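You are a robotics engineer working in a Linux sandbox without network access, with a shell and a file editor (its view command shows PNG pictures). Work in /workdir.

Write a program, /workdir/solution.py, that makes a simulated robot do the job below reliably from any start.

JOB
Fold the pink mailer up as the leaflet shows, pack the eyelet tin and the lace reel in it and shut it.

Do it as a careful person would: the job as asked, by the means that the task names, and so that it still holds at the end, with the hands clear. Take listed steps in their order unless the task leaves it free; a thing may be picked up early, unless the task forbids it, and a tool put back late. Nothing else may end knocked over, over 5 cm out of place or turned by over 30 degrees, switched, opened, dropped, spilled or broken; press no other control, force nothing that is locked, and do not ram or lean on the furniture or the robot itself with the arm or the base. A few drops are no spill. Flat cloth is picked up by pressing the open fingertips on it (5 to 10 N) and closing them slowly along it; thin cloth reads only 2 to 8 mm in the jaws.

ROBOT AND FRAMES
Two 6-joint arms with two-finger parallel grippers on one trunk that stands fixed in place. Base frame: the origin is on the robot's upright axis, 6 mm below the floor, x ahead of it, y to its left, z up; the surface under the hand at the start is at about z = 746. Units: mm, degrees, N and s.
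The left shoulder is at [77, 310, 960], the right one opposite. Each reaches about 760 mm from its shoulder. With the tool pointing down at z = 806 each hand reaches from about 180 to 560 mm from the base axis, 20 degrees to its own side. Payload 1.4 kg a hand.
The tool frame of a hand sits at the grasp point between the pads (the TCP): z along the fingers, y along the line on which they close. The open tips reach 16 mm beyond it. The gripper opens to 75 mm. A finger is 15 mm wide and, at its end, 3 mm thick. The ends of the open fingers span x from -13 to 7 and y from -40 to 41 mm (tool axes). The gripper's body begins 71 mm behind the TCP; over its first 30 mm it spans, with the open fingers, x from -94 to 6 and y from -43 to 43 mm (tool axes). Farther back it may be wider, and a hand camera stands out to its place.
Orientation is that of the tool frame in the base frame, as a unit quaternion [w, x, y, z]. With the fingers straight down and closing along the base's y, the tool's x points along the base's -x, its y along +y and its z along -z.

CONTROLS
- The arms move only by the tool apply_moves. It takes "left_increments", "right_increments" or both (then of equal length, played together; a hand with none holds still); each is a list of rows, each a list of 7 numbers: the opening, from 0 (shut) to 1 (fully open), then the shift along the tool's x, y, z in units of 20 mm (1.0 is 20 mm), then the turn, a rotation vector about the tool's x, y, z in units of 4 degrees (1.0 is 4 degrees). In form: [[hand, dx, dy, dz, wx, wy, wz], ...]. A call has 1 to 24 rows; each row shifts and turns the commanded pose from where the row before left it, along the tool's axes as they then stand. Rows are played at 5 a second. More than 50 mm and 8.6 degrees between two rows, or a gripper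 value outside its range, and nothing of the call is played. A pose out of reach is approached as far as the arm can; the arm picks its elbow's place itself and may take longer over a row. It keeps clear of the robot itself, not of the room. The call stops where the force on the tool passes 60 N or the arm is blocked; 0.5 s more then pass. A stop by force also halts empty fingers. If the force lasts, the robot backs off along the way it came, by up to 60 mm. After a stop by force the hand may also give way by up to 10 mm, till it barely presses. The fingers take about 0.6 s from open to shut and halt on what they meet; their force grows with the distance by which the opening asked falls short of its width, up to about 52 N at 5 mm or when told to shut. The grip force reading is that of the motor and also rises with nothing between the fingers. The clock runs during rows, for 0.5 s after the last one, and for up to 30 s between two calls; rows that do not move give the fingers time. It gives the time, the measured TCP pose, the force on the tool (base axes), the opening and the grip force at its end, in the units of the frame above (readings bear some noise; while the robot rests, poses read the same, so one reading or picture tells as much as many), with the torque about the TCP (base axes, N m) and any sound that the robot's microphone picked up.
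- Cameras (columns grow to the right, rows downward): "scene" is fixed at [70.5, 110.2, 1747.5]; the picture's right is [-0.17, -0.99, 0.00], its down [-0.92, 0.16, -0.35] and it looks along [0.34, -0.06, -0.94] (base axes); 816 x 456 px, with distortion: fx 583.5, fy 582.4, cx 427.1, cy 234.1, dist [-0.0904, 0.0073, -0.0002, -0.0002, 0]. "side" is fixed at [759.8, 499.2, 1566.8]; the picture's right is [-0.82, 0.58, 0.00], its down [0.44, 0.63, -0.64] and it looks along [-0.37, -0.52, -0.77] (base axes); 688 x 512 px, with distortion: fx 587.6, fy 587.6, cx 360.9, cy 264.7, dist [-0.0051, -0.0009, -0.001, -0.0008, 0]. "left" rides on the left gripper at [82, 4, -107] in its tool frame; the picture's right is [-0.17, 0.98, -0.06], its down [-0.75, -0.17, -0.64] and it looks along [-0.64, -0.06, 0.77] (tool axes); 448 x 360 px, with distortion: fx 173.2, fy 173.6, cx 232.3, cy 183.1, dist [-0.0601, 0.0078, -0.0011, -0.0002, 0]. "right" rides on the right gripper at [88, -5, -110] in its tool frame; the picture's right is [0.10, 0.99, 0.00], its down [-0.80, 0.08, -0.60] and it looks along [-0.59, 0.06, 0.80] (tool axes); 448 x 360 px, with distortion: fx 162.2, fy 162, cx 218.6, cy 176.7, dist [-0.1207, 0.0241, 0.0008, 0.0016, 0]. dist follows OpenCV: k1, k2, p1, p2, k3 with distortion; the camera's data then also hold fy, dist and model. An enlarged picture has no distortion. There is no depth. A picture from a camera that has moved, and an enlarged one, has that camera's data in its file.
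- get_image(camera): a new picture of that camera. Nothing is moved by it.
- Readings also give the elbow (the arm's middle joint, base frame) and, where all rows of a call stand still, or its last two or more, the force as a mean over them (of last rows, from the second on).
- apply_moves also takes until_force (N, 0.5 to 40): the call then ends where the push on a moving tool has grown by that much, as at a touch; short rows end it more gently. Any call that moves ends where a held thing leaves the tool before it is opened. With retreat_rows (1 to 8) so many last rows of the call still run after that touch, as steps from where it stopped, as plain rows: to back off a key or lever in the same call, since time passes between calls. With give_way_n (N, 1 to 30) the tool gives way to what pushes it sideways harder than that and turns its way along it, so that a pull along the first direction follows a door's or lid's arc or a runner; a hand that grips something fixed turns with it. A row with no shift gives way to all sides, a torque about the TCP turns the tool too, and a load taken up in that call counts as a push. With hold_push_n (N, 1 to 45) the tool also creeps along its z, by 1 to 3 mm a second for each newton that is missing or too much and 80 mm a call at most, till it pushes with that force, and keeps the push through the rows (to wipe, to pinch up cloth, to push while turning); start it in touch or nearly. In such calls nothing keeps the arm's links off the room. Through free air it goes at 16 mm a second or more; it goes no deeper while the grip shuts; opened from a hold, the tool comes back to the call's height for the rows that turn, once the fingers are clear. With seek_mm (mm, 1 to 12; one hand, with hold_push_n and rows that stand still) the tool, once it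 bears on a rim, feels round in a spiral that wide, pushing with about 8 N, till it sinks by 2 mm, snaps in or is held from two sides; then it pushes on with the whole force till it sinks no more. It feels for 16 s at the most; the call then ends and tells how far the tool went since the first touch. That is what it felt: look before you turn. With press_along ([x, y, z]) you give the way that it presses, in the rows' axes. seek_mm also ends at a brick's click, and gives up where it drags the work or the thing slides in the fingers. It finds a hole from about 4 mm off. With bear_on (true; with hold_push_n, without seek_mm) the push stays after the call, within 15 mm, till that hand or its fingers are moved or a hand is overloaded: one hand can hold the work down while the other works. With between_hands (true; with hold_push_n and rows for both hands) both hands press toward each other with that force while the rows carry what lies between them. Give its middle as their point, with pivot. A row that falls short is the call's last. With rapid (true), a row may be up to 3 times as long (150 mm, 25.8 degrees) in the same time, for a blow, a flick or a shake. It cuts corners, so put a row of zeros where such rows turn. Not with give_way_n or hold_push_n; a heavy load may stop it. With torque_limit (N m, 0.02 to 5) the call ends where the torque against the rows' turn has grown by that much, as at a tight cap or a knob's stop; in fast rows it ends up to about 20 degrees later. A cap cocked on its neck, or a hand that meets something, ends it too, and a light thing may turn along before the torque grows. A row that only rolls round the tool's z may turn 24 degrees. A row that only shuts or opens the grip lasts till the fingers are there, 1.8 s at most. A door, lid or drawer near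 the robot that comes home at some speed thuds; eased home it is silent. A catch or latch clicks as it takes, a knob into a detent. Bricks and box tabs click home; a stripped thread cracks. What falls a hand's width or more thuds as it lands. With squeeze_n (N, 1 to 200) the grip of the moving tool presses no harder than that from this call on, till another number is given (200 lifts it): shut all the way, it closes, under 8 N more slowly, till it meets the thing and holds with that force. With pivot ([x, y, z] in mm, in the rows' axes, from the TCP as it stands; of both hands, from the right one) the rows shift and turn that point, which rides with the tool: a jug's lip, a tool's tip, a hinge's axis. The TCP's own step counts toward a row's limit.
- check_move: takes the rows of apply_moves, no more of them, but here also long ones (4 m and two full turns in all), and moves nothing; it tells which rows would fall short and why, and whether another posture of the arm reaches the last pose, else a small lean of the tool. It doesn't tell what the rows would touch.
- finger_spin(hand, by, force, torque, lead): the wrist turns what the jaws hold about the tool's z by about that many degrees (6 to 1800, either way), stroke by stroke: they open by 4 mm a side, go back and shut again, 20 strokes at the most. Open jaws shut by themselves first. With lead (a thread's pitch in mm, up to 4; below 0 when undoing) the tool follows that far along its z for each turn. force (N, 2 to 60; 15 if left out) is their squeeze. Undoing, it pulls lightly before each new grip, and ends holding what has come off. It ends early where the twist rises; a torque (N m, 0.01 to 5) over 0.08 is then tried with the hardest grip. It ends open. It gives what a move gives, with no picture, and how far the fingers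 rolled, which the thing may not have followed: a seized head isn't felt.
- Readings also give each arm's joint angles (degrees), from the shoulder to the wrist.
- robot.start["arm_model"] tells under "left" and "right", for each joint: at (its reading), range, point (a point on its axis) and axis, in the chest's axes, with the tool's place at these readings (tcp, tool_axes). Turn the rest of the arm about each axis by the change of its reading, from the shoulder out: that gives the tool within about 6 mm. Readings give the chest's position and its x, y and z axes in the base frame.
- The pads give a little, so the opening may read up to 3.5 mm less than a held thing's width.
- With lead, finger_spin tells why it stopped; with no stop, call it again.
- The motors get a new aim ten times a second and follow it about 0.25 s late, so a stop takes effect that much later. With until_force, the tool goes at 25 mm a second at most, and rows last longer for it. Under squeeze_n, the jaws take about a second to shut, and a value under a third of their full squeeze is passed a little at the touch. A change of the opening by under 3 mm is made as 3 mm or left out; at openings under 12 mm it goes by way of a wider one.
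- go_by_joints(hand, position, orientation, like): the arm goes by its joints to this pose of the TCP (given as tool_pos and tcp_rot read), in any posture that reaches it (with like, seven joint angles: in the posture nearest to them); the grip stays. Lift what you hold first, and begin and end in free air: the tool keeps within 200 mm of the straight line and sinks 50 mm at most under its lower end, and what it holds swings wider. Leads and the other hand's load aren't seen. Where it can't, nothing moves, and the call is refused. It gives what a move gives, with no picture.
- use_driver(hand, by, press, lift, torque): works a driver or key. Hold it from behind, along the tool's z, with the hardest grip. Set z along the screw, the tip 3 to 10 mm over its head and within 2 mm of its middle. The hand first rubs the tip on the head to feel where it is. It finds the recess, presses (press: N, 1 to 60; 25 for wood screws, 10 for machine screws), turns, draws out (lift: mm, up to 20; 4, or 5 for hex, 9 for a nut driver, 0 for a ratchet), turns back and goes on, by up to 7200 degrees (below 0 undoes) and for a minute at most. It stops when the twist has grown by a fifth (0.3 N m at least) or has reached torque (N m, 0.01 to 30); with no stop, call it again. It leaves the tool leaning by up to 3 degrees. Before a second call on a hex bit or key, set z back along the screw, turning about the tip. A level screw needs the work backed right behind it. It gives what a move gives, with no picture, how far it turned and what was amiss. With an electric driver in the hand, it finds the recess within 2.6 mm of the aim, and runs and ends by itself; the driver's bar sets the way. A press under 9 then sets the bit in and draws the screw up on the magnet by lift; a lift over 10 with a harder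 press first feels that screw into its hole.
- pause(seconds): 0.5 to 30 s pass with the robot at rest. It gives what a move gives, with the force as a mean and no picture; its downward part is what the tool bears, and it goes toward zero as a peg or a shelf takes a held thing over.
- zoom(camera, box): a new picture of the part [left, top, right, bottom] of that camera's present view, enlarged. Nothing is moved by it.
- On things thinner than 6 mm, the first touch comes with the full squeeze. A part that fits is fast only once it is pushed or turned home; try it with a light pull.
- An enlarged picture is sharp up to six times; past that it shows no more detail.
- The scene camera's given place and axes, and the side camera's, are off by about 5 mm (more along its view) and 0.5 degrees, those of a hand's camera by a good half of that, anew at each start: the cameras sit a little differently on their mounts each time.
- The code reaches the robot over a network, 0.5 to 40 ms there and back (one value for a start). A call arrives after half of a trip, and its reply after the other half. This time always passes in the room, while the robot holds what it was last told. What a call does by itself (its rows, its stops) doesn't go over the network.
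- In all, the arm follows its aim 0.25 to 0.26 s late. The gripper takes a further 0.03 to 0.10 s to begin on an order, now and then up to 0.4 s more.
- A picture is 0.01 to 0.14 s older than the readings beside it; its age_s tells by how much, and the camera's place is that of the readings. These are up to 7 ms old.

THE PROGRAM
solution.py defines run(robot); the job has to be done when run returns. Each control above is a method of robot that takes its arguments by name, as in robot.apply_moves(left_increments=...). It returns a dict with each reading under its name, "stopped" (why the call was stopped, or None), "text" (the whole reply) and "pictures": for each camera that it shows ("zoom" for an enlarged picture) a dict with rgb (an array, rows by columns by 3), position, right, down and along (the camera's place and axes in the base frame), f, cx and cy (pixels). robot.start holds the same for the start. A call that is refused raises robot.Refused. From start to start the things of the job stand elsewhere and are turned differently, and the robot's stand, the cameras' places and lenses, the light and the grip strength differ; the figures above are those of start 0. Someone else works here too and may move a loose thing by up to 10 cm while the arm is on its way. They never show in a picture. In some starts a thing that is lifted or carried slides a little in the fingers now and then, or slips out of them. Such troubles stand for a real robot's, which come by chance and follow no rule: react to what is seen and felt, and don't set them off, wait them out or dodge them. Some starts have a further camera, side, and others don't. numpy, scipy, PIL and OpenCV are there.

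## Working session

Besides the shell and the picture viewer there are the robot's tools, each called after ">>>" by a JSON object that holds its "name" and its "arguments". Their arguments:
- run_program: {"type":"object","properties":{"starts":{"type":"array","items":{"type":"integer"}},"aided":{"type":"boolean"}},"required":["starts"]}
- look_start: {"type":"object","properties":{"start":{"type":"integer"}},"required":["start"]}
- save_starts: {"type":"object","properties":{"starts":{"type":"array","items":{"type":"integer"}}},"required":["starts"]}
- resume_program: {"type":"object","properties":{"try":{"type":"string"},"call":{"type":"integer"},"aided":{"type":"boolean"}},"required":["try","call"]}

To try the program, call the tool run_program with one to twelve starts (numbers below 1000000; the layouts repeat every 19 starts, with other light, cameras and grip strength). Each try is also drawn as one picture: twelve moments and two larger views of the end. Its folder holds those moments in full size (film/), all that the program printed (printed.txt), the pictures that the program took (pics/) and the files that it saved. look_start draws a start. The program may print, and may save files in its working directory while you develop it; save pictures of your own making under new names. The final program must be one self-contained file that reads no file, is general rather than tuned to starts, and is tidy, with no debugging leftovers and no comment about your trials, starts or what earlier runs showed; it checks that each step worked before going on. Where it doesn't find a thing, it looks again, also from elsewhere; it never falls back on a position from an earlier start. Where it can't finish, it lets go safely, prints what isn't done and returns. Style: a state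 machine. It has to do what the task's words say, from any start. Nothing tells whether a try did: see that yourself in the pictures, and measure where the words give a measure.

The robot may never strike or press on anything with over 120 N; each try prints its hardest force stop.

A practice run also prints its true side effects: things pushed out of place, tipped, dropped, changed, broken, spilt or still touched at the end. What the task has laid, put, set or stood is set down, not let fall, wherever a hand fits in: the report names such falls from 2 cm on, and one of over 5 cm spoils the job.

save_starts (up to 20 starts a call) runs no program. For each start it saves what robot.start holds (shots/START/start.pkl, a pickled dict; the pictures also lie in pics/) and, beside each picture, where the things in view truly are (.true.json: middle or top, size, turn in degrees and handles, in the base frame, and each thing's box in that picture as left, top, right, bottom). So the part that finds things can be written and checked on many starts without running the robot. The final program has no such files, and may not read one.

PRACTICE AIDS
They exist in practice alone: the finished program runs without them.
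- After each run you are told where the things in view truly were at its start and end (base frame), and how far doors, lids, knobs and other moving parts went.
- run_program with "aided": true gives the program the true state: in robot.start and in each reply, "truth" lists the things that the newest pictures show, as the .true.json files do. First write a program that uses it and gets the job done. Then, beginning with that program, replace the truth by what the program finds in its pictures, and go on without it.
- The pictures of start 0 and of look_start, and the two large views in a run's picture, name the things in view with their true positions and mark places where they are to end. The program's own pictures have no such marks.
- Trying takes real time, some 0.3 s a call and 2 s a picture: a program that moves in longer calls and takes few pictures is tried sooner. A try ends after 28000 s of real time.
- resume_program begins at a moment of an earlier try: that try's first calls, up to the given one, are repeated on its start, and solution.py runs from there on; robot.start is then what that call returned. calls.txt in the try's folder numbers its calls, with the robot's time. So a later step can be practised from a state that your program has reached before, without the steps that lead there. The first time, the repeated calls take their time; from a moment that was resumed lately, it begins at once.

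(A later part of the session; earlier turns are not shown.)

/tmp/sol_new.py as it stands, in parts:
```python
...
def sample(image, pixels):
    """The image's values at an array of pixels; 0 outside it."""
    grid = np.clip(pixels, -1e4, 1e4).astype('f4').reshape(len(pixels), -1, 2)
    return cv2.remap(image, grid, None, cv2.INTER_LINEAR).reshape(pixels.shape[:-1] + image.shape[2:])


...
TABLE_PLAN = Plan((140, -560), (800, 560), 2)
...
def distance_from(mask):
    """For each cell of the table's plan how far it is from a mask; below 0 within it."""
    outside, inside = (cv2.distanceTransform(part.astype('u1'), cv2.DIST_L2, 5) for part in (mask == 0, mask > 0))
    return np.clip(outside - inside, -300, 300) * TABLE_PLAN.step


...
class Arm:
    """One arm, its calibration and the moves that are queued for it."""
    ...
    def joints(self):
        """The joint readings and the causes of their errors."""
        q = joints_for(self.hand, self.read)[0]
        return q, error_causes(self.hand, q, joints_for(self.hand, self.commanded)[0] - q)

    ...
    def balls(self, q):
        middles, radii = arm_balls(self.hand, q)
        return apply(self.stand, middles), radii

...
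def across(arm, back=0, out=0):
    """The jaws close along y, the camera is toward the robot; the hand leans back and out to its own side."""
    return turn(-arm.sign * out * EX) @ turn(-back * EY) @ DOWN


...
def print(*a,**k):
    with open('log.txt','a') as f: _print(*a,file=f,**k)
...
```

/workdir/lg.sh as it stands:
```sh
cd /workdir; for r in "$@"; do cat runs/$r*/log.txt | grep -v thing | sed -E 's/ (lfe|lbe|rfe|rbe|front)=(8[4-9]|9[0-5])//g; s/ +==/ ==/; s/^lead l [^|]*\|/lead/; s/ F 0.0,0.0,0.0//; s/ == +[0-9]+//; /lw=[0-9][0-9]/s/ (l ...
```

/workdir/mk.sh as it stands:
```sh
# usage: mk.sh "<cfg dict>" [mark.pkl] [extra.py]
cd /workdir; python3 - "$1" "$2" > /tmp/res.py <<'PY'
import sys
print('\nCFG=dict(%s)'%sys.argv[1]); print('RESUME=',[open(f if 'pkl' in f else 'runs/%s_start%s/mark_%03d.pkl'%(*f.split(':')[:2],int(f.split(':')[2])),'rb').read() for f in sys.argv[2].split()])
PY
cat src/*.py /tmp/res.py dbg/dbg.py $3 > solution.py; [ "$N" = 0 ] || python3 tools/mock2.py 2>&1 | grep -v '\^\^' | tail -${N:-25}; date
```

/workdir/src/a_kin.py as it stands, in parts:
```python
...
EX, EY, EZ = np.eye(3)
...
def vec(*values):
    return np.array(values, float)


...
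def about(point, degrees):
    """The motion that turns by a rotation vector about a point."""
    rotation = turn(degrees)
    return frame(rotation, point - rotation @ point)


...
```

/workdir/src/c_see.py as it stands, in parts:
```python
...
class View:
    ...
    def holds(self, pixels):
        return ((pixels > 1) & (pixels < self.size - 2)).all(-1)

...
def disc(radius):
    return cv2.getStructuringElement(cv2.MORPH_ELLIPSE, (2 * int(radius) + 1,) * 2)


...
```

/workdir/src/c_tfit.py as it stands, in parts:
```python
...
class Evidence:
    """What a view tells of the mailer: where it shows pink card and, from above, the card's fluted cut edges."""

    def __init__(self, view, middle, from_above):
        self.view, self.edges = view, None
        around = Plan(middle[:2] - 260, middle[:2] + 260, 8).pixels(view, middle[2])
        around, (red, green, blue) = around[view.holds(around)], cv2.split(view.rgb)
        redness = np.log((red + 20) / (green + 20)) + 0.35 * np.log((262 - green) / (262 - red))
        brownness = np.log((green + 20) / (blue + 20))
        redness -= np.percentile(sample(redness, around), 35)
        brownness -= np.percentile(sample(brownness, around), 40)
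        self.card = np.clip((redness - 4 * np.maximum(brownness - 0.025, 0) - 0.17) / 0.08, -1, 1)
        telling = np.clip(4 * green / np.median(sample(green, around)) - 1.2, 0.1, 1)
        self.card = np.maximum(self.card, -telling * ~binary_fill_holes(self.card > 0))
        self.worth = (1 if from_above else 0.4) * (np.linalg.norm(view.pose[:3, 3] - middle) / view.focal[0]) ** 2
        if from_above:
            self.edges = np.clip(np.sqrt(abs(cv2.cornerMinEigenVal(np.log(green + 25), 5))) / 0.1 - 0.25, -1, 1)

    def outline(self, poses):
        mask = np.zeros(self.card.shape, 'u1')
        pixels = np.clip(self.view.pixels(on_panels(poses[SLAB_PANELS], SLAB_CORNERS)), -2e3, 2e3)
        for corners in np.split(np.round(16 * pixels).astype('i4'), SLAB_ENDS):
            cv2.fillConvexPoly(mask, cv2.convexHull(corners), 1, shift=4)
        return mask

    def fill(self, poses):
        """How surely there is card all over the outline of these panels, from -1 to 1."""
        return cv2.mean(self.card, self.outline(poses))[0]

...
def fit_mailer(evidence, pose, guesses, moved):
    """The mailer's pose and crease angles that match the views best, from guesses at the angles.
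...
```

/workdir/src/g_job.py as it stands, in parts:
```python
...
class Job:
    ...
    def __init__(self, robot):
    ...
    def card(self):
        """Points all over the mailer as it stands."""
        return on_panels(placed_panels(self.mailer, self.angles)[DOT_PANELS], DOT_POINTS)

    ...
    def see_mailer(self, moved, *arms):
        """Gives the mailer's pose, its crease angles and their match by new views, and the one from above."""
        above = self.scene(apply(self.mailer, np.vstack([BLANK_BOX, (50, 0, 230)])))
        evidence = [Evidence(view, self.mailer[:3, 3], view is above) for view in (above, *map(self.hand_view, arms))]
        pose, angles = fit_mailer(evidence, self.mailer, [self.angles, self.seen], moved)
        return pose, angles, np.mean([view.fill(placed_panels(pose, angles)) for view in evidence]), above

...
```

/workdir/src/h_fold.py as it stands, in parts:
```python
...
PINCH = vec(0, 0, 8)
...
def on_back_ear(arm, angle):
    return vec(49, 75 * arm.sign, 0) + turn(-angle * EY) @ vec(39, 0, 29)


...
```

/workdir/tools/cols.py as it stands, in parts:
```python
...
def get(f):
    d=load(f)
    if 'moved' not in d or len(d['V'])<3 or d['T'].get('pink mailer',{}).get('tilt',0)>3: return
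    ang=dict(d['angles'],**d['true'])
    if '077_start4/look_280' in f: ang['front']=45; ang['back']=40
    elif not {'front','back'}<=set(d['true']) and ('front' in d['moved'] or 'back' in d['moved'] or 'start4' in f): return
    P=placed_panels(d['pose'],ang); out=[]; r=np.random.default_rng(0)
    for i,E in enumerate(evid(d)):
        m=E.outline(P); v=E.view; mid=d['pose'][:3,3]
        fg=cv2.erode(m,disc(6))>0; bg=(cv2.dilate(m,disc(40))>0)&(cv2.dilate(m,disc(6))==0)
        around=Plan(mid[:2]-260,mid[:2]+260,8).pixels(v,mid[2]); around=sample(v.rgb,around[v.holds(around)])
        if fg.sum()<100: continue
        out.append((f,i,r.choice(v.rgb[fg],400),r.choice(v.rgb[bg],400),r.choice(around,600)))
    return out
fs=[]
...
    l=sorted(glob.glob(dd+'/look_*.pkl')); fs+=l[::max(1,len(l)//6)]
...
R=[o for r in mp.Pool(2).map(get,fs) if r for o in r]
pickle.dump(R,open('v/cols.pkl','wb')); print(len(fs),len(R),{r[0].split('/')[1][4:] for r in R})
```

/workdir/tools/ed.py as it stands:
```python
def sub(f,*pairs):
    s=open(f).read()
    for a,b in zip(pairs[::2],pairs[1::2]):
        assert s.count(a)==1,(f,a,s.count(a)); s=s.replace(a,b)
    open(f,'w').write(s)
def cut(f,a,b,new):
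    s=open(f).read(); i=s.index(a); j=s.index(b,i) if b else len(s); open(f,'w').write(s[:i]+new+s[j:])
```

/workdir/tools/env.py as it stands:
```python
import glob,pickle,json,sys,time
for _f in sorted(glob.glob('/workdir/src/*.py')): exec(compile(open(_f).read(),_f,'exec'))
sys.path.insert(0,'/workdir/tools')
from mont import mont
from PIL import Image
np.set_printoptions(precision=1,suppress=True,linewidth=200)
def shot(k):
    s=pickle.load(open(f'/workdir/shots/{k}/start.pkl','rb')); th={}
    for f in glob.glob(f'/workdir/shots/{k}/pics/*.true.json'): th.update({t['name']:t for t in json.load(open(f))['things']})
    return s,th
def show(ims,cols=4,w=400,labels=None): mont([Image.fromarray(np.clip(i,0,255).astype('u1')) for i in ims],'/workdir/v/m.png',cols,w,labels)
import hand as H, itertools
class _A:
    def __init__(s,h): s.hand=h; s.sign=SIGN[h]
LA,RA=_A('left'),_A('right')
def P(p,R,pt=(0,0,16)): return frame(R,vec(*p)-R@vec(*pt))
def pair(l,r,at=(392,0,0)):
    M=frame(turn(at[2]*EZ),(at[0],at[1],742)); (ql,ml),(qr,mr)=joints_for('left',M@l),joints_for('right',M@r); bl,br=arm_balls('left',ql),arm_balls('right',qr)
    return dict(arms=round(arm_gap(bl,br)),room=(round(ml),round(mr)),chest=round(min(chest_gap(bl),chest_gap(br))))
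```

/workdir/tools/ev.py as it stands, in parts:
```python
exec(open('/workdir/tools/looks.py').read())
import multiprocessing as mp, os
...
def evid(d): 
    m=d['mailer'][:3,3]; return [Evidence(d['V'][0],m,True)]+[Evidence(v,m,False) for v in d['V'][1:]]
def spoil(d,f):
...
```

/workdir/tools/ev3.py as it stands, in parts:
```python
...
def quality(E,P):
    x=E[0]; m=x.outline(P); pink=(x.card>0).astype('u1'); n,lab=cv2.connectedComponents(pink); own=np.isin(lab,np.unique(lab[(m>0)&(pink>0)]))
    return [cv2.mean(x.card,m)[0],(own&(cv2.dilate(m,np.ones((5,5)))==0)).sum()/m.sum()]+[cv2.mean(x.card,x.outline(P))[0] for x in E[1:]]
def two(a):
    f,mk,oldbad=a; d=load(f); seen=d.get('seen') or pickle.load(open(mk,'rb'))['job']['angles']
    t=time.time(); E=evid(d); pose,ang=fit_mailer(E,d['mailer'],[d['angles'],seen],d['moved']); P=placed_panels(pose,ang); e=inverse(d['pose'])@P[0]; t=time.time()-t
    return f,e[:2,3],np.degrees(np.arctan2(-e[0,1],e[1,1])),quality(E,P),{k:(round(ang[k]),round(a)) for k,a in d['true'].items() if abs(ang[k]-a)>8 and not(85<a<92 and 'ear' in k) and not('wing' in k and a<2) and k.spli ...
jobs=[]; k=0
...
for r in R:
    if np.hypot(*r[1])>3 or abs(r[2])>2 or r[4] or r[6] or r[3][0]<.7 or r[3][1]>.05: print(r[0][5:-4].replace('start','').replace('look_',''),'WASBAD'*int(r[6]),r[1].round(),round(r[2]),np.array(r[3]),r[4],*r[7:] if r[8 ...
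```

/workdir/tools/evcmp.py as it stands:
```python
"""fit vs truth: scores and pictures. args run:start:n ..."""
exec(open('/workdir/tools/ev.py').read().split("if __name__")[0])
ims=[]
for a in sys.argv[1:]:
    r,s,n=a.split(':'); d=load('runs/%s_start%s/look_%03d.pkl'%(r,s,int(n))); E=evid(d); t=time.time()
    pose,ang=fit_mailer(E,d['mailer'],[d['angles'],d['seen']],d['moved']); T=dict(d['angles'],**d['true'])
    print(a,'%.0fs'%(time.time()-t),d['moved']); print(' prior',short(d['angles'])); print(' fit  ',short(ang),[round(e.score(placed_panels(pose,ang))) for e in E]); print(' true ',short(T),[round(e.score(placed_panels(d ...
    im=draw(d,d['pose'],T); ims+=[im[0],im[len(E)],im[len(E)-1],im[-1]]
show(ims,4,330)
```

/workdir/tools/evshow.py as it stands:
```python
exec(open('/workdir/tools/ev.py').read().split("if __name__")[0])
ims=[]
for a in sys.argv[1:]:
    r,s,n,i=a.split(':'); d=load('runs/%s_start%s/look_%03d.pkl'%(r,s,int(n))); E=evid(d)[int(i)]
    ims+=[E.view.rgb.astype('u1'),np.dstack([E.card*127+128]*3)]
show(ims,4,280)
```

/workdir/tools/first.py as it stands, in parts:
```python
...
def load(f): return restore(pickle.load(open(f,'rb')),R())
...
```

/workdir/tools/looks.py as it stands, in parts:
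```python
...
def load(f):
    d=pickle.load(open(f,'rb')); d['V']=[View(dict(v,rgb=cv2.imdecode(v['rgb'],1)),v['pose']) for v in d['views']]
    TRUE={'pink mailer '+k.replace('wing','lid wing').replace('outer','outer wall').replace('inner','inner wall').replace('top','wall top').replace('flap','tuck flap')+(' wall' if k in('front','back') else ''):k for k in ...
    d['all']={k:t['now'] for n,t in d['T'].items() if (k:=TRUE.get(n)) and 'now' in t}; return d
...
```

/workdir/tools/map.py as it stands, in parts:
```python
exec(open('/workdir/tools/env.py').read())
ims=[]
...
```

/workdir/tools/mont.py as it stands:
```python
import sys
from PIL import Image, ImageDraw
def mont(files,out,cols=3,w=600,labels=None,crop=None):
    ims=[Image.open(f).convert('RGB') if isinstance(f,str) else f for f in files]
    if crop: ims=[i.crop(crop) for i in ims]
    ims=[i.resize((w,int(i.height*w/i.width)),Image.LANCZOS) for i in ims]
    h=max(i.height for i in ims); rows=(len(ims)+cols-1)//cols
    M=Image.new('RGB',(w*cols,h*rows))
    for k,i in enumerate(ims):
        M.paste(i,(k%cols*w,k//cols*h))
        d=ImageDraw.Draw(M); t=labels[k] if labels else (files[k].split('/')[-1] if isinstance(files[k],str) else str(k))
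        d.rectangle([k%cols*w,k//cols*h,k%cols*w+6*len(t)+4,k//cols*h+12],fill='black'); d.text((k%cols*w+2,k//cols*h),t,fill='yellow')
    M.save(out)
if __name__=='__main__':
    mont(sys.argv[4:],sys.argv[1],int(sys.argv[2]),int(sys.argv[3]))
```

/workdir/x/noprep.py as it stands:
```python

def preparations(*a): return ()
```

```bash
cd /workdir && python3 - <<'E'
s=open('tools/cols.py').read()
s=s.replace("for dd in sorted(glob.glob('runs/*_start*')):","for dd in sorted(d for r in ('088','093','100','105','118') for d in glob.glob('runs/%s_start*'%r)):").replace("fs+=['runs/077_start4/look_280.pkl']*3","fs+=['runs/077_start4/look_280.pkl','runs/118_start66/look_353.pkl']").replace("or d['T']","or len(d['V'])<3 or d['T']")
open('tools/cols.py','w').write(s)
E
time python3 tools/cols.py | cut -c1-100; cat > tools/cols2.py <<'E'
exec(open('/workdir/tools/env.py').read())
R=pickle.load(open('v/cols.pkl','rb'))
FG,BG,AR=(np.array([r[k] for r in R]).astype('f8') for k in (2,3,4))
pc=lambda x,q:np.percentile(x,q,axis=1)[:,None]
def old(c,ar,p=None):
    red=lambda c:np.log((c[...,0]+20)/(c[...,1]+20))+.35*np.log((262-c[...,1])/(262-c[...,0])); br=lambda c:np.log((c[...,1]+20)/(c[...,2]+20))
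    return np.clip((red(c)-pc(red(ar),35)-4*np.maximum(br(c)-pc(br(ar),40)-.025,0)-.17)/.08,-1,1)
def new(c,ar,p):
    k,sl,b0,th,w,q=p
    g=pc((ar[...,0]+1)/(ar[...,1]+1),q); b=pc((ar[...,2]+1)/(ar[...,1]+1),60)
    r0=np.minimum(c[...,1]*g,255); b1=np.minimum(c[...,1]*b,255)
    red=np.log((c[...,0]+20)/(r0+20))+k*np.log((262-r0)/(262-c[...,0])); br=np.log((b1+20)/(c[...,2]+20))
    return np.clip((red-sl*np.maximum(br-b0,0)-th)/w,-1,1)
def loss(f,p):
    g=np.median(AR[...,1],axis=1)[:,None]; lit=FG[...,1]>.45*g
    a=((1-f(FG,AR,p))/2*lit).sum(1)/np.maximum(lit.sum(1),1); b=((1+f(BG,AR,p))/2).mean(1); return a,b
def rep(f,p):
    a,b=loss(f,p); w=lambda a:' '.join('%s/%d:%.2f'%(R[i][0][5:].replace('/look_',':').replace('_start',':')[:-4],R[i][1],a[i]) for i in a.argsort()[::-1][:4]); print(p,'miss %.4f false %.4f'%(a.mean(),b.mean()),'\n  miss',w(a),'\n  false',w(b))
rep(old,None)
for p in ([.35,4,.025,.17,.08,35],[.35,4,.025,.15,.08,35],[.5,4,.025,.17,.08,35],[.35,3,.025,.16,.08,40]): rep(new,p)
E
python3 tools/cols2.py
```

```text
414 738 {'start11', 'start37', 'start1', 'start10', 'start22', 'start16', 'start27', 'start34', 'sta
None miss 0.0419 false 0.0267 
  miss 088:16:424/0:0.84 118:133:386/0:0.84 093:12:502/0:0.81 105:34:423/0:0.80 
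  false 093:12:430/0:0.34 118:66:353/0:0.32 118:66:353/0:0.32 093:12:502/0:0.31
[0.35, 4, 0.025, 0.17, 0.08, 35] miss 0.0448 false 0.0228 
  miss 088:6:248/2:0.99 118:133:386/0:0.83 088:16:424/0:0.83 093:6:454/0:0.82 
  false 088:5:058/1:0.16 100:24:058/1:0.14 093:7:440/0:0.13 105:27:058/1:0.13
[0.35, 4, 0.025, 0.15, 0.08, 35] miss 0.0419 false 0.0252 
  miss 088:6:248/2:0.96 088:16:424/0:0.82 118:133:386/0:0.82 105:34:423/0:0.79 
  false 088:5:058/1:0.16 100:24:058/1:0.15 093:7:440/0:0.13 105:27:058/1:0.13
[0.5, 4, 0.025, 0.17, 0.08, 35] miss 0.0402 false 0.0251 
  miss 088:6:248/2:0.96 088:16:424/0:0.82 118:133:386/0:0.82 093:6:454/0:0.80 
  false 088:5:058/1:0.17 100:24:058/1:0.15 088:12:113/1:0.14 093:7:440/0:0.13
[0.35, 3, 0.025, 0.16, 0.08, 40] miss 0.0552 false 0.0233 
  miss 088:6:248/2:0.99 093:7:189/2:0.95 088:7:171/2:0.91 088:13:402/2:0.88 
  false 088:5:058/1:0.16 100:24:058/1:0.14 093:7:440/0:0.13 088:12:113/1:0.13
real	0m17.435s
user	0m28.071s
sys	0m0.561s
```

```bash
cd /workdir && python3 - <<'E'
exec(open('tools/ed.py').read())
cut('src/c_tfit.py',"        redness = np.log((red","        telling = ","""        grey_red, grey_blue = (np.minimum(green * np.percentile(sample((band + 1) / (green + 1), around), share), 255)
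                               for band, share in ((red, 30), (blue, 60)))
        redness = np.log((red + 20) / (grey_red + 20)) + 0.4 * np.log((262 - grey_red) / (262 - red))
        brownness = np.log((grey_blue + 20) / (blue + 20))
        self.card = np.clip((redness - 4 * np.maximum(brownness - 0.025, 0) - 0.17) / 0.08, -1, 1)
""")
E
python3 tools/evshow.py 088:6:248:2 118:133:386:0 105:34:423:0 093:7:189:2 118:66:353:0 093:12:430:0
```

```text
(no output)
```

View /workdir/v/m.png

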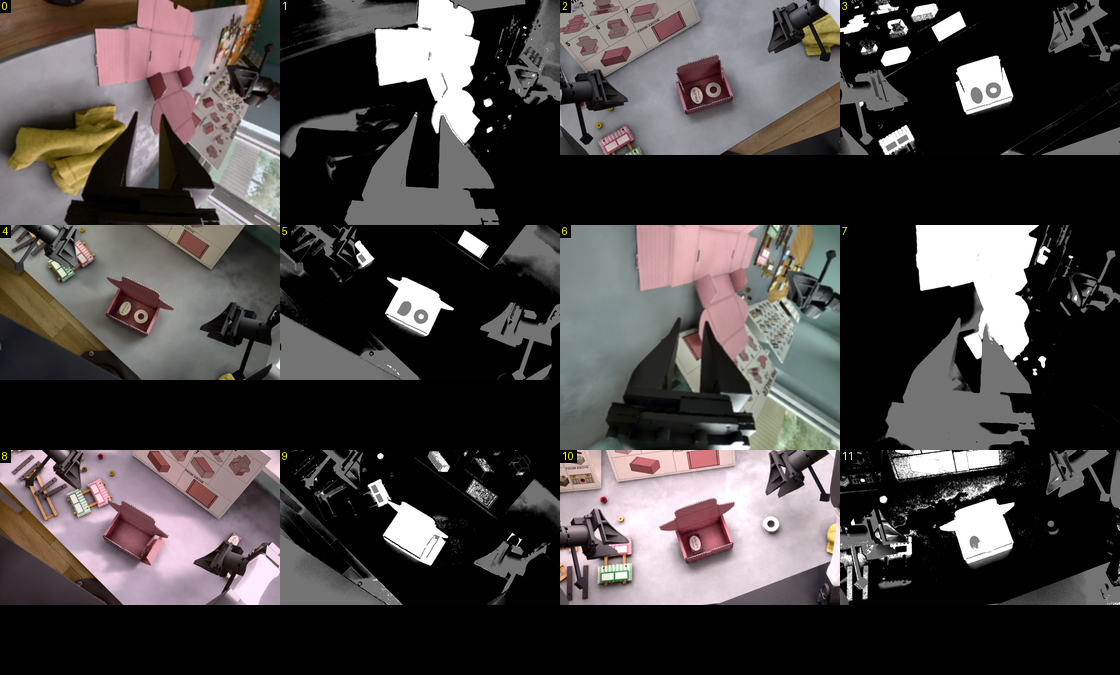

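```bash
cd /workdir && python3 - <<'E'
exec(open('tools/ed.py').read())
sub('src/c_tfit.py',
"0.4 * np.log((262 - grey_red) / (262 - red))","0.42 * np.log(np.maximum(262 - 1.025 * grey_red, 7) / (262 - red))",
"    def __init__(self, view, middle, from_above):","    def __init__(self, view, middle, from_above, clutter):",
"""        if from_above:
""","""        if from_above:
            pixels, others = view.pixels(clutter), np.zeros(green.shape, 'u1')
            others[tuple(pixels[view.holds(pixels), ::-1].astype(int).T)] = 1
            self.card = np.minimum(self.card, 1 - cv2.dilate(others, disc(2)))
""",
'''"""What a view tells of the mailer: where it shows pink card and, from above, the card's fluted cut edges."""''',
'''"""What a view tells of the mailer: where it shows pink card and, from above, the card's fluted cut edges.

    Pink on the table's clutter counts for nothing.
    """''')
sub('src/g_job.py',
"""        evidence = [Evidence(view, self.mailer[:3, 3], view is above) for""","""        clutter = np.insert(TABLE_PLAN.xy[self.table.from_clutter < -4], 2, self.table.height, 1)
        evidence = [Evidence(view, self.mailer[:3, 3], view is above, clutter) for""")
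sub('tools/ev.py',"""    m=d['mailer'][:3,3]; return [Evidence(d['V'][0],m,True)]+[Evidence(v,m,False) for v in d['V'][1:]]""",
"""    T=pickle.load(open(sorted(glob.glob(os.path.dirname(d['f'])+'/mark_*.pkl'))[-1],'rb'))['table']; c=np.insert(TABLE_PLAN.xy[distance_from(cv2.imdecode(T[1],0))<-4],2,T[0],1)
    m=d['mailer'][:3,3]; return [Evidence(d['V'][0],m,True,c)]+[Evidence(v,m,False,c) for v in d['V'][1:]]""")
sub('tools/looks.py',"d=pickle.load(open(f,'rb'));","d=pickle.load(open(f,'rb')); d['f']=f;")
E
grep -n "def holds" -A3 src/c_see.py; grep -n "self.xy" src/c_see.py; python3 tools/evcmp.py 118:39:320 118:39:403 118:66:353 118:66:404 | grep -v prior
```

```text
50:    def holds(self, pixels):
51-        return ((pixels > 1) & (pixels < self.size - 2)).all(-1)
52-
53-    def box_round(self, points):
63:        self.xy = np.stack(np.meshgrid(*(np.arange(a, b, step) for a, b in zip(low, high)), indexing='ij'), -1)
66:        return view.pixels(np.dstack([self.xy, np.full(self.xy.shape[:2], height)]))
72:        mask = np.zeros(self.xy.shape[:2], 'u1')
118:39:320 3s ['back']
 fit   front=84 back=90 lid=4 flap=-10 lfe=101 lbe=94 lw=-2 lo=51 lt=47 li=4 rfe=97 rbe=96 rw=-4 ro=4 rt=-2 ri=-8 [30727, 12434]
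 true  front=84 back=90 flap=-14 lfe=100 lbe=91 lw=-6 lo=49 lt=51 rfe=93 rbe=76 [27205, 11228]
118:39:403 3s ['back']
 fit   front=78 back=77 lid=4 flap=26 lfe=101 lbe=92 lw=4 lo=41 lt=51 li=2 rfe=95 rbe=84 ro=4 rt=-4 ri=-4 [19093, 15528]
 true  front=84 back=90 flap=-16 lfe=100 lbe=91 lw=2 lo=49 lt=53 rfe=94 rbe=76 [10827, 17086]
118:66:353 4s ['right outer', 'right top', 'right inner']
 fit   front=90 back=86 lid=6 flap=-6 lfe=102 lbe=98 lo=89 lt=91 li=101 rfe=100 rbe=94 ro=51 rt=63 [32370, 14880, 13940]
 true  front=86 back=86 lid=6 flap=-6 lfe=102 lbe=98 lo=90 lt=87 li=101 rfe=100 rbe=84 ro=51 rt=57 [32122, 14565, 13882]
118:66:404 4s ['right outer', 'right top', 'right inner']
 fit   front=88 back=85 lid=6 lfe=102 lbe=98 lw=4 lo=89 lt=93 li=103 rfe=102 rbe=100 rw=6 ro=40 rt=50 ri=10 [32498, 14252, 14882]
 true  front=86 back=86 lid=6 flap=-2 lfe=102 lbe=98 lo=87 lt=87 li=103 rfe=102 rbe=99 ro=40 rt=57 [31968, 14156, 14583]
```

```bash
cd /workdir && python3 - <<'E'
exec(open('tools/ed.py').read())
sub('src/c_tfit.py',
"    def __init__(self, view, middle, from_above, clutter):","    def __init__(self, view, middle, from_above):",
"""            pixels, others = view.pixels(clutter), np.zeros(green.shape, 'u1')
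            others[tuple(pixels[view.holds(pixels), ::-1].astype(int).T)] = 1
            self.card = np.minimum(self.card, 1 - cv2.dilate(others, disc(2)))
""","",
'''edges.

    Pink on the table's clutter counts for nothing.
    """''','edges."""',
"    def outline(self, poses):",'''    def discount(self, clutter, arms):
        """Lets pink on the table's clutter count for nothing, and all that the arms hide."""
        view, (others, hiding) = self.view, np.zeros((2, *self.card.shape), 'u1')
        pixels = view.pixels(clutter)
        others[tuple(pixels[view.holds(pixels), ::-1].astype(int).T)] = 1
        for arm in arms:
            for middle, radius in zip(*arm.balls(arm.joints()[0])):
                size = radius * view.focal[0] / np.linalg.norm(middle - view.pose[:3, 3])
                cv2.circle(hiding, view.pixels(middle).astype(int).tolist(), int(size), 1, -1)
        self.card = np.minimum(self.card, 1 - cv2.dilate(others, disc(2))) * (1 - hiding)
        self.edges *= 1 - hiding

    def outline(self, poses):''')
sub('src/g_job.py',
"""        clutter = np.insert(TABLE_PLAN.xy[self.table.from_clutter < -4], 2, self.table.height, 1)
""","","view is above, clutter)","view is above)",
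"        pose, angles = fit_mailer(","""        evidence[0].discount(np.insert(TABLE_PLAN.xy[self.table.from_clutter < -4], 2, self.table.height, 1), self.body.arms.values())
        pose, angles = fit_mailer(""")
sub('tools/ev.py',"return [Evidence(d['V'][0],m,True,c)]+[Evidence(v,m,False,c) for v in d['V'][1:]]","""E=[Evidence(d['V'][0],m,True)]+[Evidence(v,m,False) for v in d['V'][1:]]
    mk=[f for f in sorted(glob.glob(os.path.dirname(d['f'])+'/mark_*.pkl')) if f[-7:]>=d['f'][-7:]]; A=[]
    for h,a in pickle.load(open(mk[0],'rb'))['arms'].items() if mk else ():
        A.append(Arm.__new__(Arm)); A[-1].__dict__.update(a)
        if len(E)==2 and h=='right': A[-1].read=d['pose']@about(vec(49,-75,0),16*EZ)@P(on_back_ear(A[-1],89),across(A[-1],51),PINCH)
    E[0].discount(c,A); return E""")
E
python3 tools/evcmp.py 118:39:320 118:39:403 118:66:298 | grep -v prior; grep -n "HAND_BALLS" -A6 src/a_kin.py | head -40
```

```text
118:39:320 3s ['back']
 fit   front=84 back=90 lid=4 flap=-10 lfe=101 lbe=94 lo=49 lt=51 li=4 rfe=97 rbe=94 rw=-4 ro=4 rt=-2 ri=-4 [37213, 12449]
 true  front=84 back=90 flap=-14 lfe=100 lbe=91 lw=-6 lo=49 lt=51 rfe=93 rbe=76 [34167, 11228]
118:39:403 4s ['back']
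 fit   front=84 back=91 lid=4 flap=-14 lfe=101 lbe=92 lw=-2 lo=49 lt=53 li=2 rfe=95 rbe=84 rw=-8 ro=-2 rt=-4 ri=-10 [26008, 17360]
 true  front=84 back=90 flap=-16 lfe=100 lbe=91 lw=2 lo=49 lt=53 rfe=94 rbe=76 [22777, 17086]
118:66:298 4s ['back']
 fit   front=80 back=89 lid=6 flap=-6 lfe=102 lbe=98 lw=2 lo=52 lt=51 rfe=100 rbe=90 rw=-4 rt=2 ri=2 [30825, 10293]
 true  front=84 back=90 flap=-10 lfe=102 lbe=98 lw=-4 lo=52 lt=51 rfe=98 rbe=75 [27069, 9584]
106:HAND_BALLS = np.array(2 * [(0, 0, 10, 7), (-10, 0, -10, 17), (-22, 0, -35, 28)]
107-                      + [(-44, 0, -112, 30), (-44, 0, -140, 30), (85, 0, -115, 21), (50, 0, -125, 12), (15, 0, -125, 12)]
108-                      + [(x, y, -72, 26) for x in (-14, -72) for y in (-21, 21)], float)
109-JAW_SIDES = np.array([-1] * 3 + [1] * 3 + [0] * 5 + [-1, 1] * 2)
110-
111-
112-def arm_balls(hand, q, grip=0):
--
118:    x, y, z, radii = HAND_BALLS.T
119-    opened = np.c_[x, JAW_SIDES * np.maximum(abs(y), 0.62 * grip), z]
120-    return np.vstack([apply(pose, opened), arm]), np.r_[radii, 36, 38, 38, 42, 32, 32, 32]
121-
122-
123-def chest_gap(balls):
124-    middles, radii = balls
```

View /workdir/v/m.png

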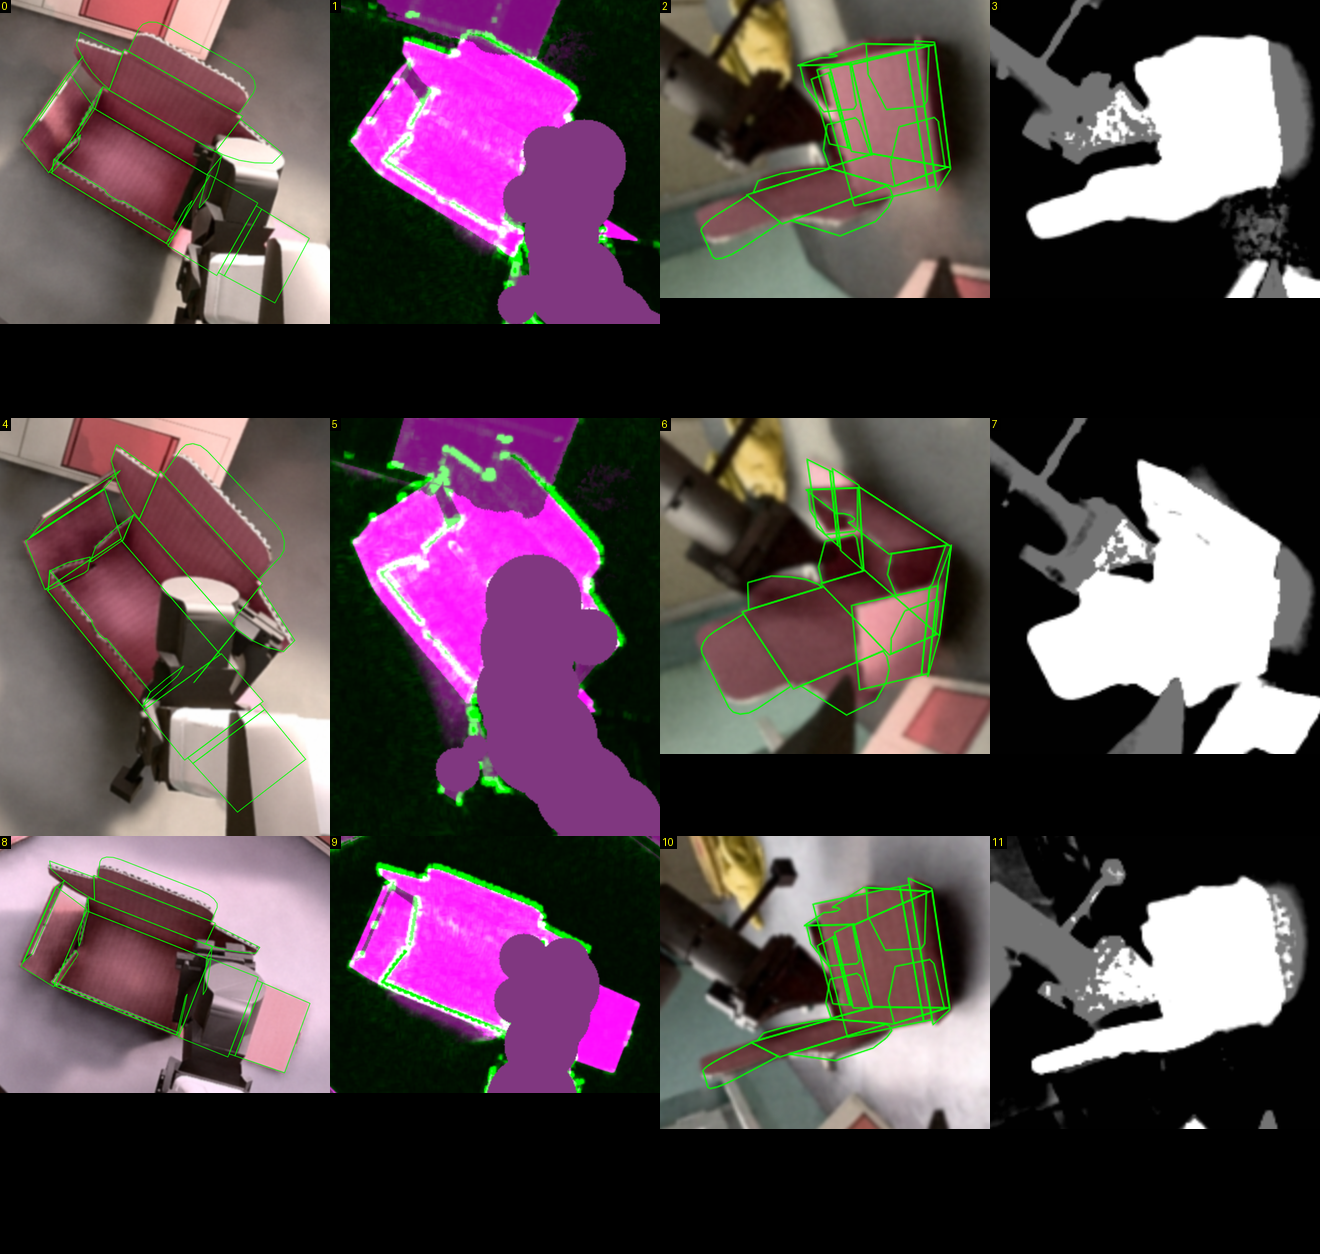

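```bash
cd /workdir && python3 - <<'E'
exec(open('tools/ed.py').read())
sub('src/c_tfit.py',"cv2.mean(self.card, self.outline(poses))[0]","cv2.mean(self.card, self.outline(poses) * (self.card != 0))[0]")
sub('tools/ev3.py',"    return [cv2.mean(x.card,m)[0],","    return [np.mean([e.fill(P) for e in E]) if len(E)>2 else .9,","or r[3][1]>.05: print","and 1: print","np.array(r[3]),r[4]","round(r[3][0],2),r[4]","abs(ang[k]-a)>8","abs(ang[k]-a)>10")
E
STEP=3 timeout 570 python3 tools/ev3.py runs/118_start* runs/105_start2* 2>&1 | cut -c1-170
```

```text
/workdir/tools/ev3.py:6: RuntimeWarning: invalid value encountered in divide
  return [np.mean([e.fill(P) for e in E]) if len(E)>2 else .9,(own&(cv2.dilate(m,np.ones((5,5)))==0)).sum()/m.sum()]+[cv2.mean(x.card,x.outline(P))[0] for x in E[1:]]
183 err pct [0.91 1.72 2.26] q [[0.83 0.89 0.93 0.98 0.98]
 [0.   0.   0.   0.01 0.11]
 [0.66 0.84 0.92 0.97 0.98]] t 3.3580165300212923
118_133/244  [-0.  0.] -1 0.9 {'right back ear': (93, 76)}
118_133/407  [-1. -0.] 0 0.92 {'right wing': (109, 98)}
118_39/229  [-2.  1.] -1 0.91 {'left front ear': (-16, 0)}
118_39/320 WASBAD [-1.  1.] 0 0.9 {'right back ear': (94, 76)}
118_39/334 WASBAD [-1.  1.] -1 0.9 {'right back ear': (84, 73)}
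118_39/357 WASBAD [-1.  0.] 0 0.9 {}
118_39/380 WASBAD [-1.  1.] 0 0.9 {}
118_39/403 WASBAD [-1.  0.] -1 0.9 {}
118_40/363  [-0. -1.] -1 0.9 {'right back ear': (86, 74)}
118_40/534  [1. 0.] 0 0.92 {'left wing': (100, 89)}
118_42/409  [-1.  1.] 1 0.9 {'right back ear': (93, 76), 'right outer': (34, 0)}
118_42/439  [-2. -1.] 1 0.9 {'right back ear': (93, 73)}
118_42/601  [-1. -1.] 1 0.92 {'right wing': (113, 94)}
118_51/450  [1. 0.] 0 0.9 {'left wing': (123, 101)}
118_51/512  [0. 0.] 1 0.94 {'left wing': (119, 101)}
118_51/562  [1. 0.] 1 0.92 {'left wing': (113, 101)}
118_52/208 WASBAD [ 0. -1.] 1 0.97 {} 9 13
118_52/324  [-0.  0.] 0 0.9 {'right back ear': (88, 75)}
118_54/303  [ 1. -0.] 1 0.9 {'right back ear': (92, 75)}
118_55/323  [-1. -0.] 0 0.9 {'right back ear': (92, 73)}
118_55/455  [-0. -0.] 0 0.91 {'left wing': (116, 100)}
118_75/307  [ 0. -1.] 0 0.93 {'right back ear': (94, 82)}
105_21/450  [ 1. -0.] 0 0.9 {'left wing': (110, 91)}
105_23/484 WASBAD [-482.  -23.] -81 0.0 {'lid': (91, 10), 'flap': (89, 110)} 0 43
105_27/394  [1. 1.] 0 0.9 {'right back ear': (89, 76)}
105_27/422  [1. 0.] 1 0.9 {'right back ear': (85, 73)}
105_27/598  [1. 2.] 1 0.9 {'left wing': (110, 90)}
105_27/646  [-2.  1.] 0 0.93 {'left wing': (110, 90)}
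105_27/680  [1. 2.] 1 0.93 {'right wing': (77, 90), 'left wing': (110, 90)}
105_27/715  [0. 2.] 0 0.92 {'right wing': (77, 90), 'left wing': (110, 90)}
105_29/361  [-1. -1.] 0 0.9 {'right back ear': (93, 75), 'right outer': (30, 0)}
```

```bash
cd /workdir && cat src/j_lid.py; sed -n '/^MARK 182/,/^MARK 205/p' runs/118_start41/log.txt | cut -c1-200
```

```text
# ---------------------------------------------------------------- shutting the lid

ON_FLAP = vec(241, 12, -CARD / 2)


def on_lid(job, panel, point, **angles):
    return apply(panel_poses({**job.angles, **angles})[panel], point)


def take_lid(job, arm, panel, hold, out):
    """Pinches the standing lid, or its flap, from above."""
    rotation = along(arm, out, job.angles['back'] + job.angles['lid'] + job.angles['flap'] - 90)
    arm.to(on_lid(job, panel, (275, 130 * arm.sign, 0)), rotation, PINCH, 60, pace=40)
    arm.to(on_lid(job, panel, hold + (30, 22 * arm.sign, 0)))
    arm.to(on_lid(job, panel, hold), pace=15)
    job.body.play(squeeze_n=200)
    pinch(job.body, arm, None, 22)


def fold_wing(job, arm):
    holder, s = job.other(arm), arm.sign
    take_lid(job, holder, 'lid', vec(197, 44 * holder.sign, 0), 38)
    job.angles['lid'] = 90 - job.angles['back']
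    holder.to(on_lid(job, 'lid', (197, 44 * holder.sign, 0)), along(holder, 38), force=-3 * EZ, rows=3)
    sweep_flat(job, arm, on_lid(job, 'lid', (153, 67 * s, 0)), s * EY, -EX, 33, along(arm, 58), 14)
    job.stand_back(arm)
    job.body.play()
    leave_pinch(holder)
    job.angles[arm.hand + ' wing'] = 100


def hold_side_wall(job, arm):
    """Holds the tray down by the top of a side wall, clear of the lid's way."""
    arm.to((-11, 110 * arm.sign, 95), along(arm, 70), CORNER, 54, pace=40)
    press_on_side_wall(job, arm, 73, 17)


def leave_side_wall(arm):
    arm.to(rows=3)
    arm.by((0, 30 * arm.sign, 25))


def crease_flap(job):
    """Pinches the tuck flap from above and turns it forward while the lid stays upright."""
    body, arm, holder = job.body, job.right, job.left
    hold, upright = vec(240, -25, 0), 90 - job.angles['back']

    def take(lid, flap, **how):
        arm.to(on_lid(job, 'flap', hold, lid=upright + lid, flap=flap), along(arm, 30, lid + flap), **how)
        brace(holder, arm)

    hold_side_wall(job, holder)
    take_lid(job, arm, 'flap', hold, 30)
    for angle in np.linspace(job.angles['flap'], 88, 14):
        take(-angle / 11, angle, force=min(angle / 20, 1.2) * EX)
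    body.play()
    body.pause(SETTING_TIME)
    for angle in (75, 65, 55, 50):
        take(0, angle)
    arm.to(grip=45, rows=3)
    arm.by(-60 * arm.goal[:3, 2] @ arm.work[:3, :3])
    arm.by(-70 * EY)
    body.play()
    leave_side_wall(holder)
    job.angles.update(lid=upright, flap=50)


def straddle(arm, lid, flap, slack=0, rear=False):
    """The move that puts one fingertip on the flap and the other, the rear one, behind the lid."""
    poses = panel_poses({'back': 90, 'lid': lid, 'flap': flap})
    lean = max(lid - 45, -10)
    tip, normal, jaws = apply(poses['flap'], ON_FLAP), poses['lid'][:3, 2], vec(cos(lean), 0, sin(lean))
    grip = slack + (apply(poses['lid'], ON_FLAP) - tip) @ normal / (jaws @ normal)
    return dict(place=tip + rear * grip * jaws, rotation=along(arm, 35, lean),
                point=(6.5, (rear - 0.5) * arm.sign * grip, 16), grip=grip, pace=10)


def lid_axes(lid):
    """The ways from the finger on the flap toward the lid's hinge and onward round it."""
    return vec((sin(lid + 22), -cos(lid + 22)), (0, 0), (-cos(lid + 22), -sin(lid + 22)))


def tuck_flap(job):
    """Bends the flap in, takes the corner of lid and flap between the fingers, and leads the flap behind the front wall."""
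    body, arm, holder = job.body, job.right, job.left
    hold_side_wall(job, holder)
    first = on_lid(job, 'flap', ON_FLAP)
    arm.to(first + (0, 150 * arm.sign, 40), along(arm, 35, -10), (6.5, -20 * arm.sign, 16), 40, pace=40)
    arm.to(first + (8, 0, 16))
    body.play(squeeze_n=200)
    bend = [(np.interp(share, (0, 0.45), (job.angles['lid'] + job.angles['back'] - 90, 35)),
             np.interp(share, (0, 0.45, 1), (job.angles['flap'], 80, 122)),
             np.interp(share, (0, 0.7, 1), (3, 8, 3))) for share in np.linspace(0, 1, 19)]
    lead(job, arm, [straddle(arm, *step) for step in bend], [lid_axes(lid) for lid, *_ in bend], vec(3, 1.5))
    arm.to(**straddle(arm, 35, 122), force=arm.force @ arm.work[:3, :3], rows=4)
    angles = range(35, 69, 3)
    lead(job, arm, [straddle(arm, lid, 122, rear=True) for lid in angles], [lid_axes(lid) for lid in angles], vec(2.5, 2.2))
    shut_lid(job, arm, angles[-1])


def shut_lid(job, arm, start):
    """Takes the one finger off the flap, and presses the lid shut with the other."""
    holder, rear = job.other(arm), (6.5, arm.sign * arm.grip / 2, 16)
    spot = apply(inverse(job.mailer @ panel_poses({'back': 90, 'lid': start})['lid']) @ arm.goal, rear)
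    for lid, lean, grip in ((start, 16, 57), (start, 8, 60), (71, 2, 66), (76, -2, 74), (83, -4, 74), (90, -6, 74)):
        arm.to(on_lid(job, 'lid', spot, back=90, lid=lid), along(arm, 35, lean), (6.5, arm.sign * grip / 2, 16), grip,
               force=-(lid - 48) / 4 * EZ, rows=2)
    holder.to(force=-12 * EZ, rows=8)
    job.body.play()
    leave_side_wall(holder)
    job.body.play()
    job.body.pause(SETTING_TIME)
    let_up(arm)
    job.angles.update(lid=91, flap=89)


def press_lid_home(job):
    arm = job.right
    arm.to((-20, 130 * arm.sign, 110), along(arm, 20), CORNER, 30, pace=40)
    arm.to((-20, 0, 85))
    arm.to((-20, 0, 62), force=-2 * EZ, pace=5)
    arm.to(force=-12 * EZ, rows=4)
    job.body.play()
    let_up(arm)
    job.angles['lid'] = 91


def open_lid(job):
    """Pushes the lid back up by the edge of its flap, where the flap has missed the tray."""
    arm, holder = job.right, job.left

    def edge(lid):
        return on_lid(job, 'flap', (260.5, 10, 0), lid=lid) - (4, 0, 12)

    hold_side_wall(job, holder)
    start = job.angles['lid']
    arm.to(edge(start) + (-20, 130 * arm.sign, 30), along(arm, 45), CORNER, 0, pace=40)
    arm.to(edge(start) - 14 * EX)
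    job.body.play()
    for lid in np.linspace(start, -8, 14):
        arm.to(edge(lid), force=(2, 0, 1))
    job.body.play()
    job.body.pause(SETTING_TIME)
    arm.to(edge(20))
    arm.by((-30, 130 * arm.sign, 0))
    job.body.play()
    leave_side_wall(holder)
    job.angles['lid'] = 10
MARK 182 stand the front wall up t=388
  see 193 (409,-100,18) front=48
MARK 193 stand the front wall up t=424
  see 205 (421,-108,23) front=50
MARK 205 stand the front wall up t=463
```

```bash
cd /workdir && for k in 51:430 52:460 46:480; do python3 tools/sum.py 118_start${k%:*} ${k#*:} | tail -n 1; done; N=0 sh mk.sh "trace=['shut','stand the front'],once=['shut','stand the front'],cams=('side','own'),fresh=0" "118:41:182 $(for k in 51 52 46 55; do echo 118:$k:$(grep -m1 'MARK.*shut' runs/118_start$k/log.txt | cut -d' ' -f2); done | tee /dev/stderr)" x/noprep.py
```

```text
450 fold R wing (381,-3,-1) rw=101 TRUE lw=101 POSE [-4 -0 0] -1 tilt 0; 470 crease tuck flap (377,0,1) flap=53 TRUE lw=101 rw=95; 482 shut lid (375,4,2) lid=49 flap=65 TRUE lw=101; 512 stand lid up (375,5,2) lid=48 flap=66 TRUE lw=101; 523 stand lid up (373,7,4) lid=4 flap=66 TRUE lw=101; 534 shut lid !! card does not give way to R finger in lead (388,28,7) lid=17 flap=68 TRUE lw=101; 562 shut lid (385,32,8) lid=88 flap=100 TRUE lw=98; 589 press lid home (386,31,8) lid=88 TRUE lw=98; 596 end
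467 crease tuck flap (410,-13,1) flap=52 | (390,-30,0); 479 shift | (L,None) (390,-24,1); 488 shut lid !! card does not give way to R finger in lead (396,-11,1) lid=34 flap=67 rw=93; 517 stand lid up (395,-11,1) lid=5 flap=64 rbe=110; 528 shut lid [stopped in row 5 (R hand): held thing L tool; !! card does not give way to R finger in lead (404,12,3) lid=33 flap=69; 556 shut lid (402,7,1) lid=91 flap=105; 577 end
481 fold R wing (407,59,-6) rw=95; 500 crease tuck flap (407,59,-5) flap=54 | (390,-30,0); 512 shift | (L,None) (390,-25,2) lw=108 TRUE lw=96; 521 shut lid !! card does not give way to R finger in lead (388,-25,1) lid=32 flap=72 TRUE lw=96; 549 shut lid (389,-25,1) lid=91 flap=93 TRUE lw=89; 568 end
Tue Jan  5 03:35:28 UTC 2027118:51:482
118:52:488
118:46:521
118:55:478
```

>>> {"name": "resume_program", "arguments": {"try": "118_start41", "call": 182, "aided": true}}

```text
start 41: the program ran to its end; ended at 420 s after 21 calls; force stops 0; side effects: none; picture: runs/119_start41/film.png
truly, at the start (base frame, mm): pink mailer middle [363.0, -92.0, 744.0], turned -91.0 degrees; eyelet tin middle [591.0, 98.0, 752.0], turned -33.0 degrees; pink mailer inside top [367.0, -92.0, 746.0], turned -91.0 degrees; lace reel middle [594.0, -360.0, 751.0], turned -3.0 degrees; yellow baby t-shirt middle [322.0, -553.0, 764.0], its own corners (two of the hem, then the upper outer ends) [[243.0, -614.0, 745.0], [295.0, -612.0, 765.0], [392.0, -653.0, 746.0], [309.0, -454.0, 744.0]], the middle of its top edge [398.0, -603.0, 751.0], 26% lying open; board rest middle [461.0, 431.0, 748.0], turned -13.0 degrees; spacer strip middle [488.0, 361.0, 753.0], turned -15.0 degrees; spacer strip middle [500.0, 408.0, 752.0], turned -15.0 degrees;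 spacer strip middle [494.0, 311.0, 751.0], turned -31.0 degrees; spacer strip middle [529.0, 481.0, 751.0], turned -8.0 degrees; spacer strip middle [525.0, 503.0, 752.0], turned -15.0 degrees; book page middle [438.0, 186.0, 757.0], turned -97.0 degrees; pink mailer right inner wall middle [360.0, -268.0, 744.0], turned to -0.0 degrees (shut 90.0, open 0.0); board rest middle [479.0, 181.0, 748.0], turned -97.0 degrees; pink mailer right wall top middle [360.0, -235.0, 744.0], turned to -0.0 degrees (shut 90.0, open 0.0); book page middle [520.0, 176.0, 757.0], turned -97.0 degrees
truly, at the end (base frame, mm): pink mailer middle [407.0, -98.0, 744.0], turned -73.0 degrees; eyelet tin middle [599.0, 225.0, 752.0], turned -8.0 degrees; pink mailer inside top [411.0, -97.0, 746.0], turned -73.0 degrees; lace reel middle [594.0, -360.0, 751.0], turned -3.0 degrees; book page middle [440.0, 197.0, 757.0], turned -103.0 degrees; board rest middle [479.0, 187.0, 748.0], turned -103.0 degrees; pink mailer right inner wall middle [459.0, -267.0, 745.0], turned to -0.0 degrees (shut 90.0, open 0.0); book page middle [519.0, 178.0, 757.0], turned -103.0 degrees; pink mailer right wall top middle [449.0, -235.0, 745.0], turned to -0.0 degrees (shut 90.0, open 0.0); pink mailer right front ear middle [369.0, -211.0, 765.0], turned to 0.0 degrees (shut 90.0, open 0.0); pink mailer left lid wing middle [508.0, 26.0, 813.0], turned to 0.3 degrees (shut 90.0, open 0.0); pink mailer left inner wall middle [356.0, 70.0, 745.0], turned to 0.1 degrees (shut 90.0, open 0.0); pink mailer right outer wall middle [439.0, -203.0, 745.0], turned to 0.3 degrees (shut 90.0, open 0.0); pink mailer left wall top middle [365.0, 38.0, 745.0], turned to 0.3 degrees (shut 90.0, open 0.0); pink mailer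 left back ear middle [442.0, -14.0, 779.0], turned to 102.1 degrees (shut 90.0, open 0.0); pink mailer right back ear middle [485.0, -153.0, 779.0], turned to 90.2 degrees (shut 90.0, open 0.0)
truly, parts that move: pink mailer right inner wall turns from 90 (shut) to 0 (open) degrees: -0 at the start, -0 to -0 on the way, -0 at the end; pink mailer right wall top turns from 90 (shut) to 0 (open) degrees: -0 at the start, -0 to -0 on the way, -0 at the end; pink mailer right front ear turns from 90 (shut) to 0 (open) degrees: -0 at the start, -0 to -0 on the way, 0 at the end; pink mailer right outer wall turns from 90 (shut) to 0 (open) degrees: -0 at the start, -0 to 0.5 on the way, 0.3 at the end; pink mailer right back ear turns from 90 (shut) to 0 (open) degrees: 0 at the start, 0 to 172 on the way, 90.2 at the end; pink mailer left inner wall turns from 90 (shut) to 0 (open) degrees: -0 at the start, -0 to 0.1 on the way, 0.1 at the end; pink mailer left wall top turns from 90 (shut) to 0 (open) degrees: -0 at the start, -0 to 0.3 on the way, 0.3 at the end; pink mailer left outer wall turns from 90 (shut) to 0 (open) degrees: -0 at the start, -0 to 0.8 on the way, 0.4 at the end
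```

```bash
cd /workdir && sh lg.sh 119; ls runs/119*/pics/*.png | xargs -n1 basename | tr '\n' ' '
```

```text
MARK 182 stand the front wall up t=388
hold_bas l 28,5,2 off 3,4,-1 F -2.0,-0.0,-15.0 w27 | [ 2. -3.  1.] -0  front=44 back=40 lbe=102
push_ove r -104,-30,42 off 2,-0,0 w0 | [ 2. -3.  1.] -0  front=44 back=40 lbe=102
push_ove r -94,-30,42 off 5,2,3 F 1.5,0.0,0.0 w0 | [ 3. -4.  0.] -0  front=44 back=40 lbe=102
push_ove r -6,-30,24 off -17,-11,-16 F 2.3,0.0,-4.5 w0 | [ 25. -14.   1.] 9  front=79 back=40 lbe=102
fold_fro r -10,-222,130 off -1,2,1 w0 | [ 24. -15.   0.] 9  front=46 back=39 lbe=102
  see 203 (411,-101,18) front=48
MARK 203 end t=420
217_right.png 219_zoom.png 220_left.png 222_zoom.png 223_right.png 226_zoom.png 227_right.png 229_zoom.png 230_right.png 233_zoom.png 234_right.png 236_zoom.png 237_zoom.png 238_left.png 239_right.png 
```

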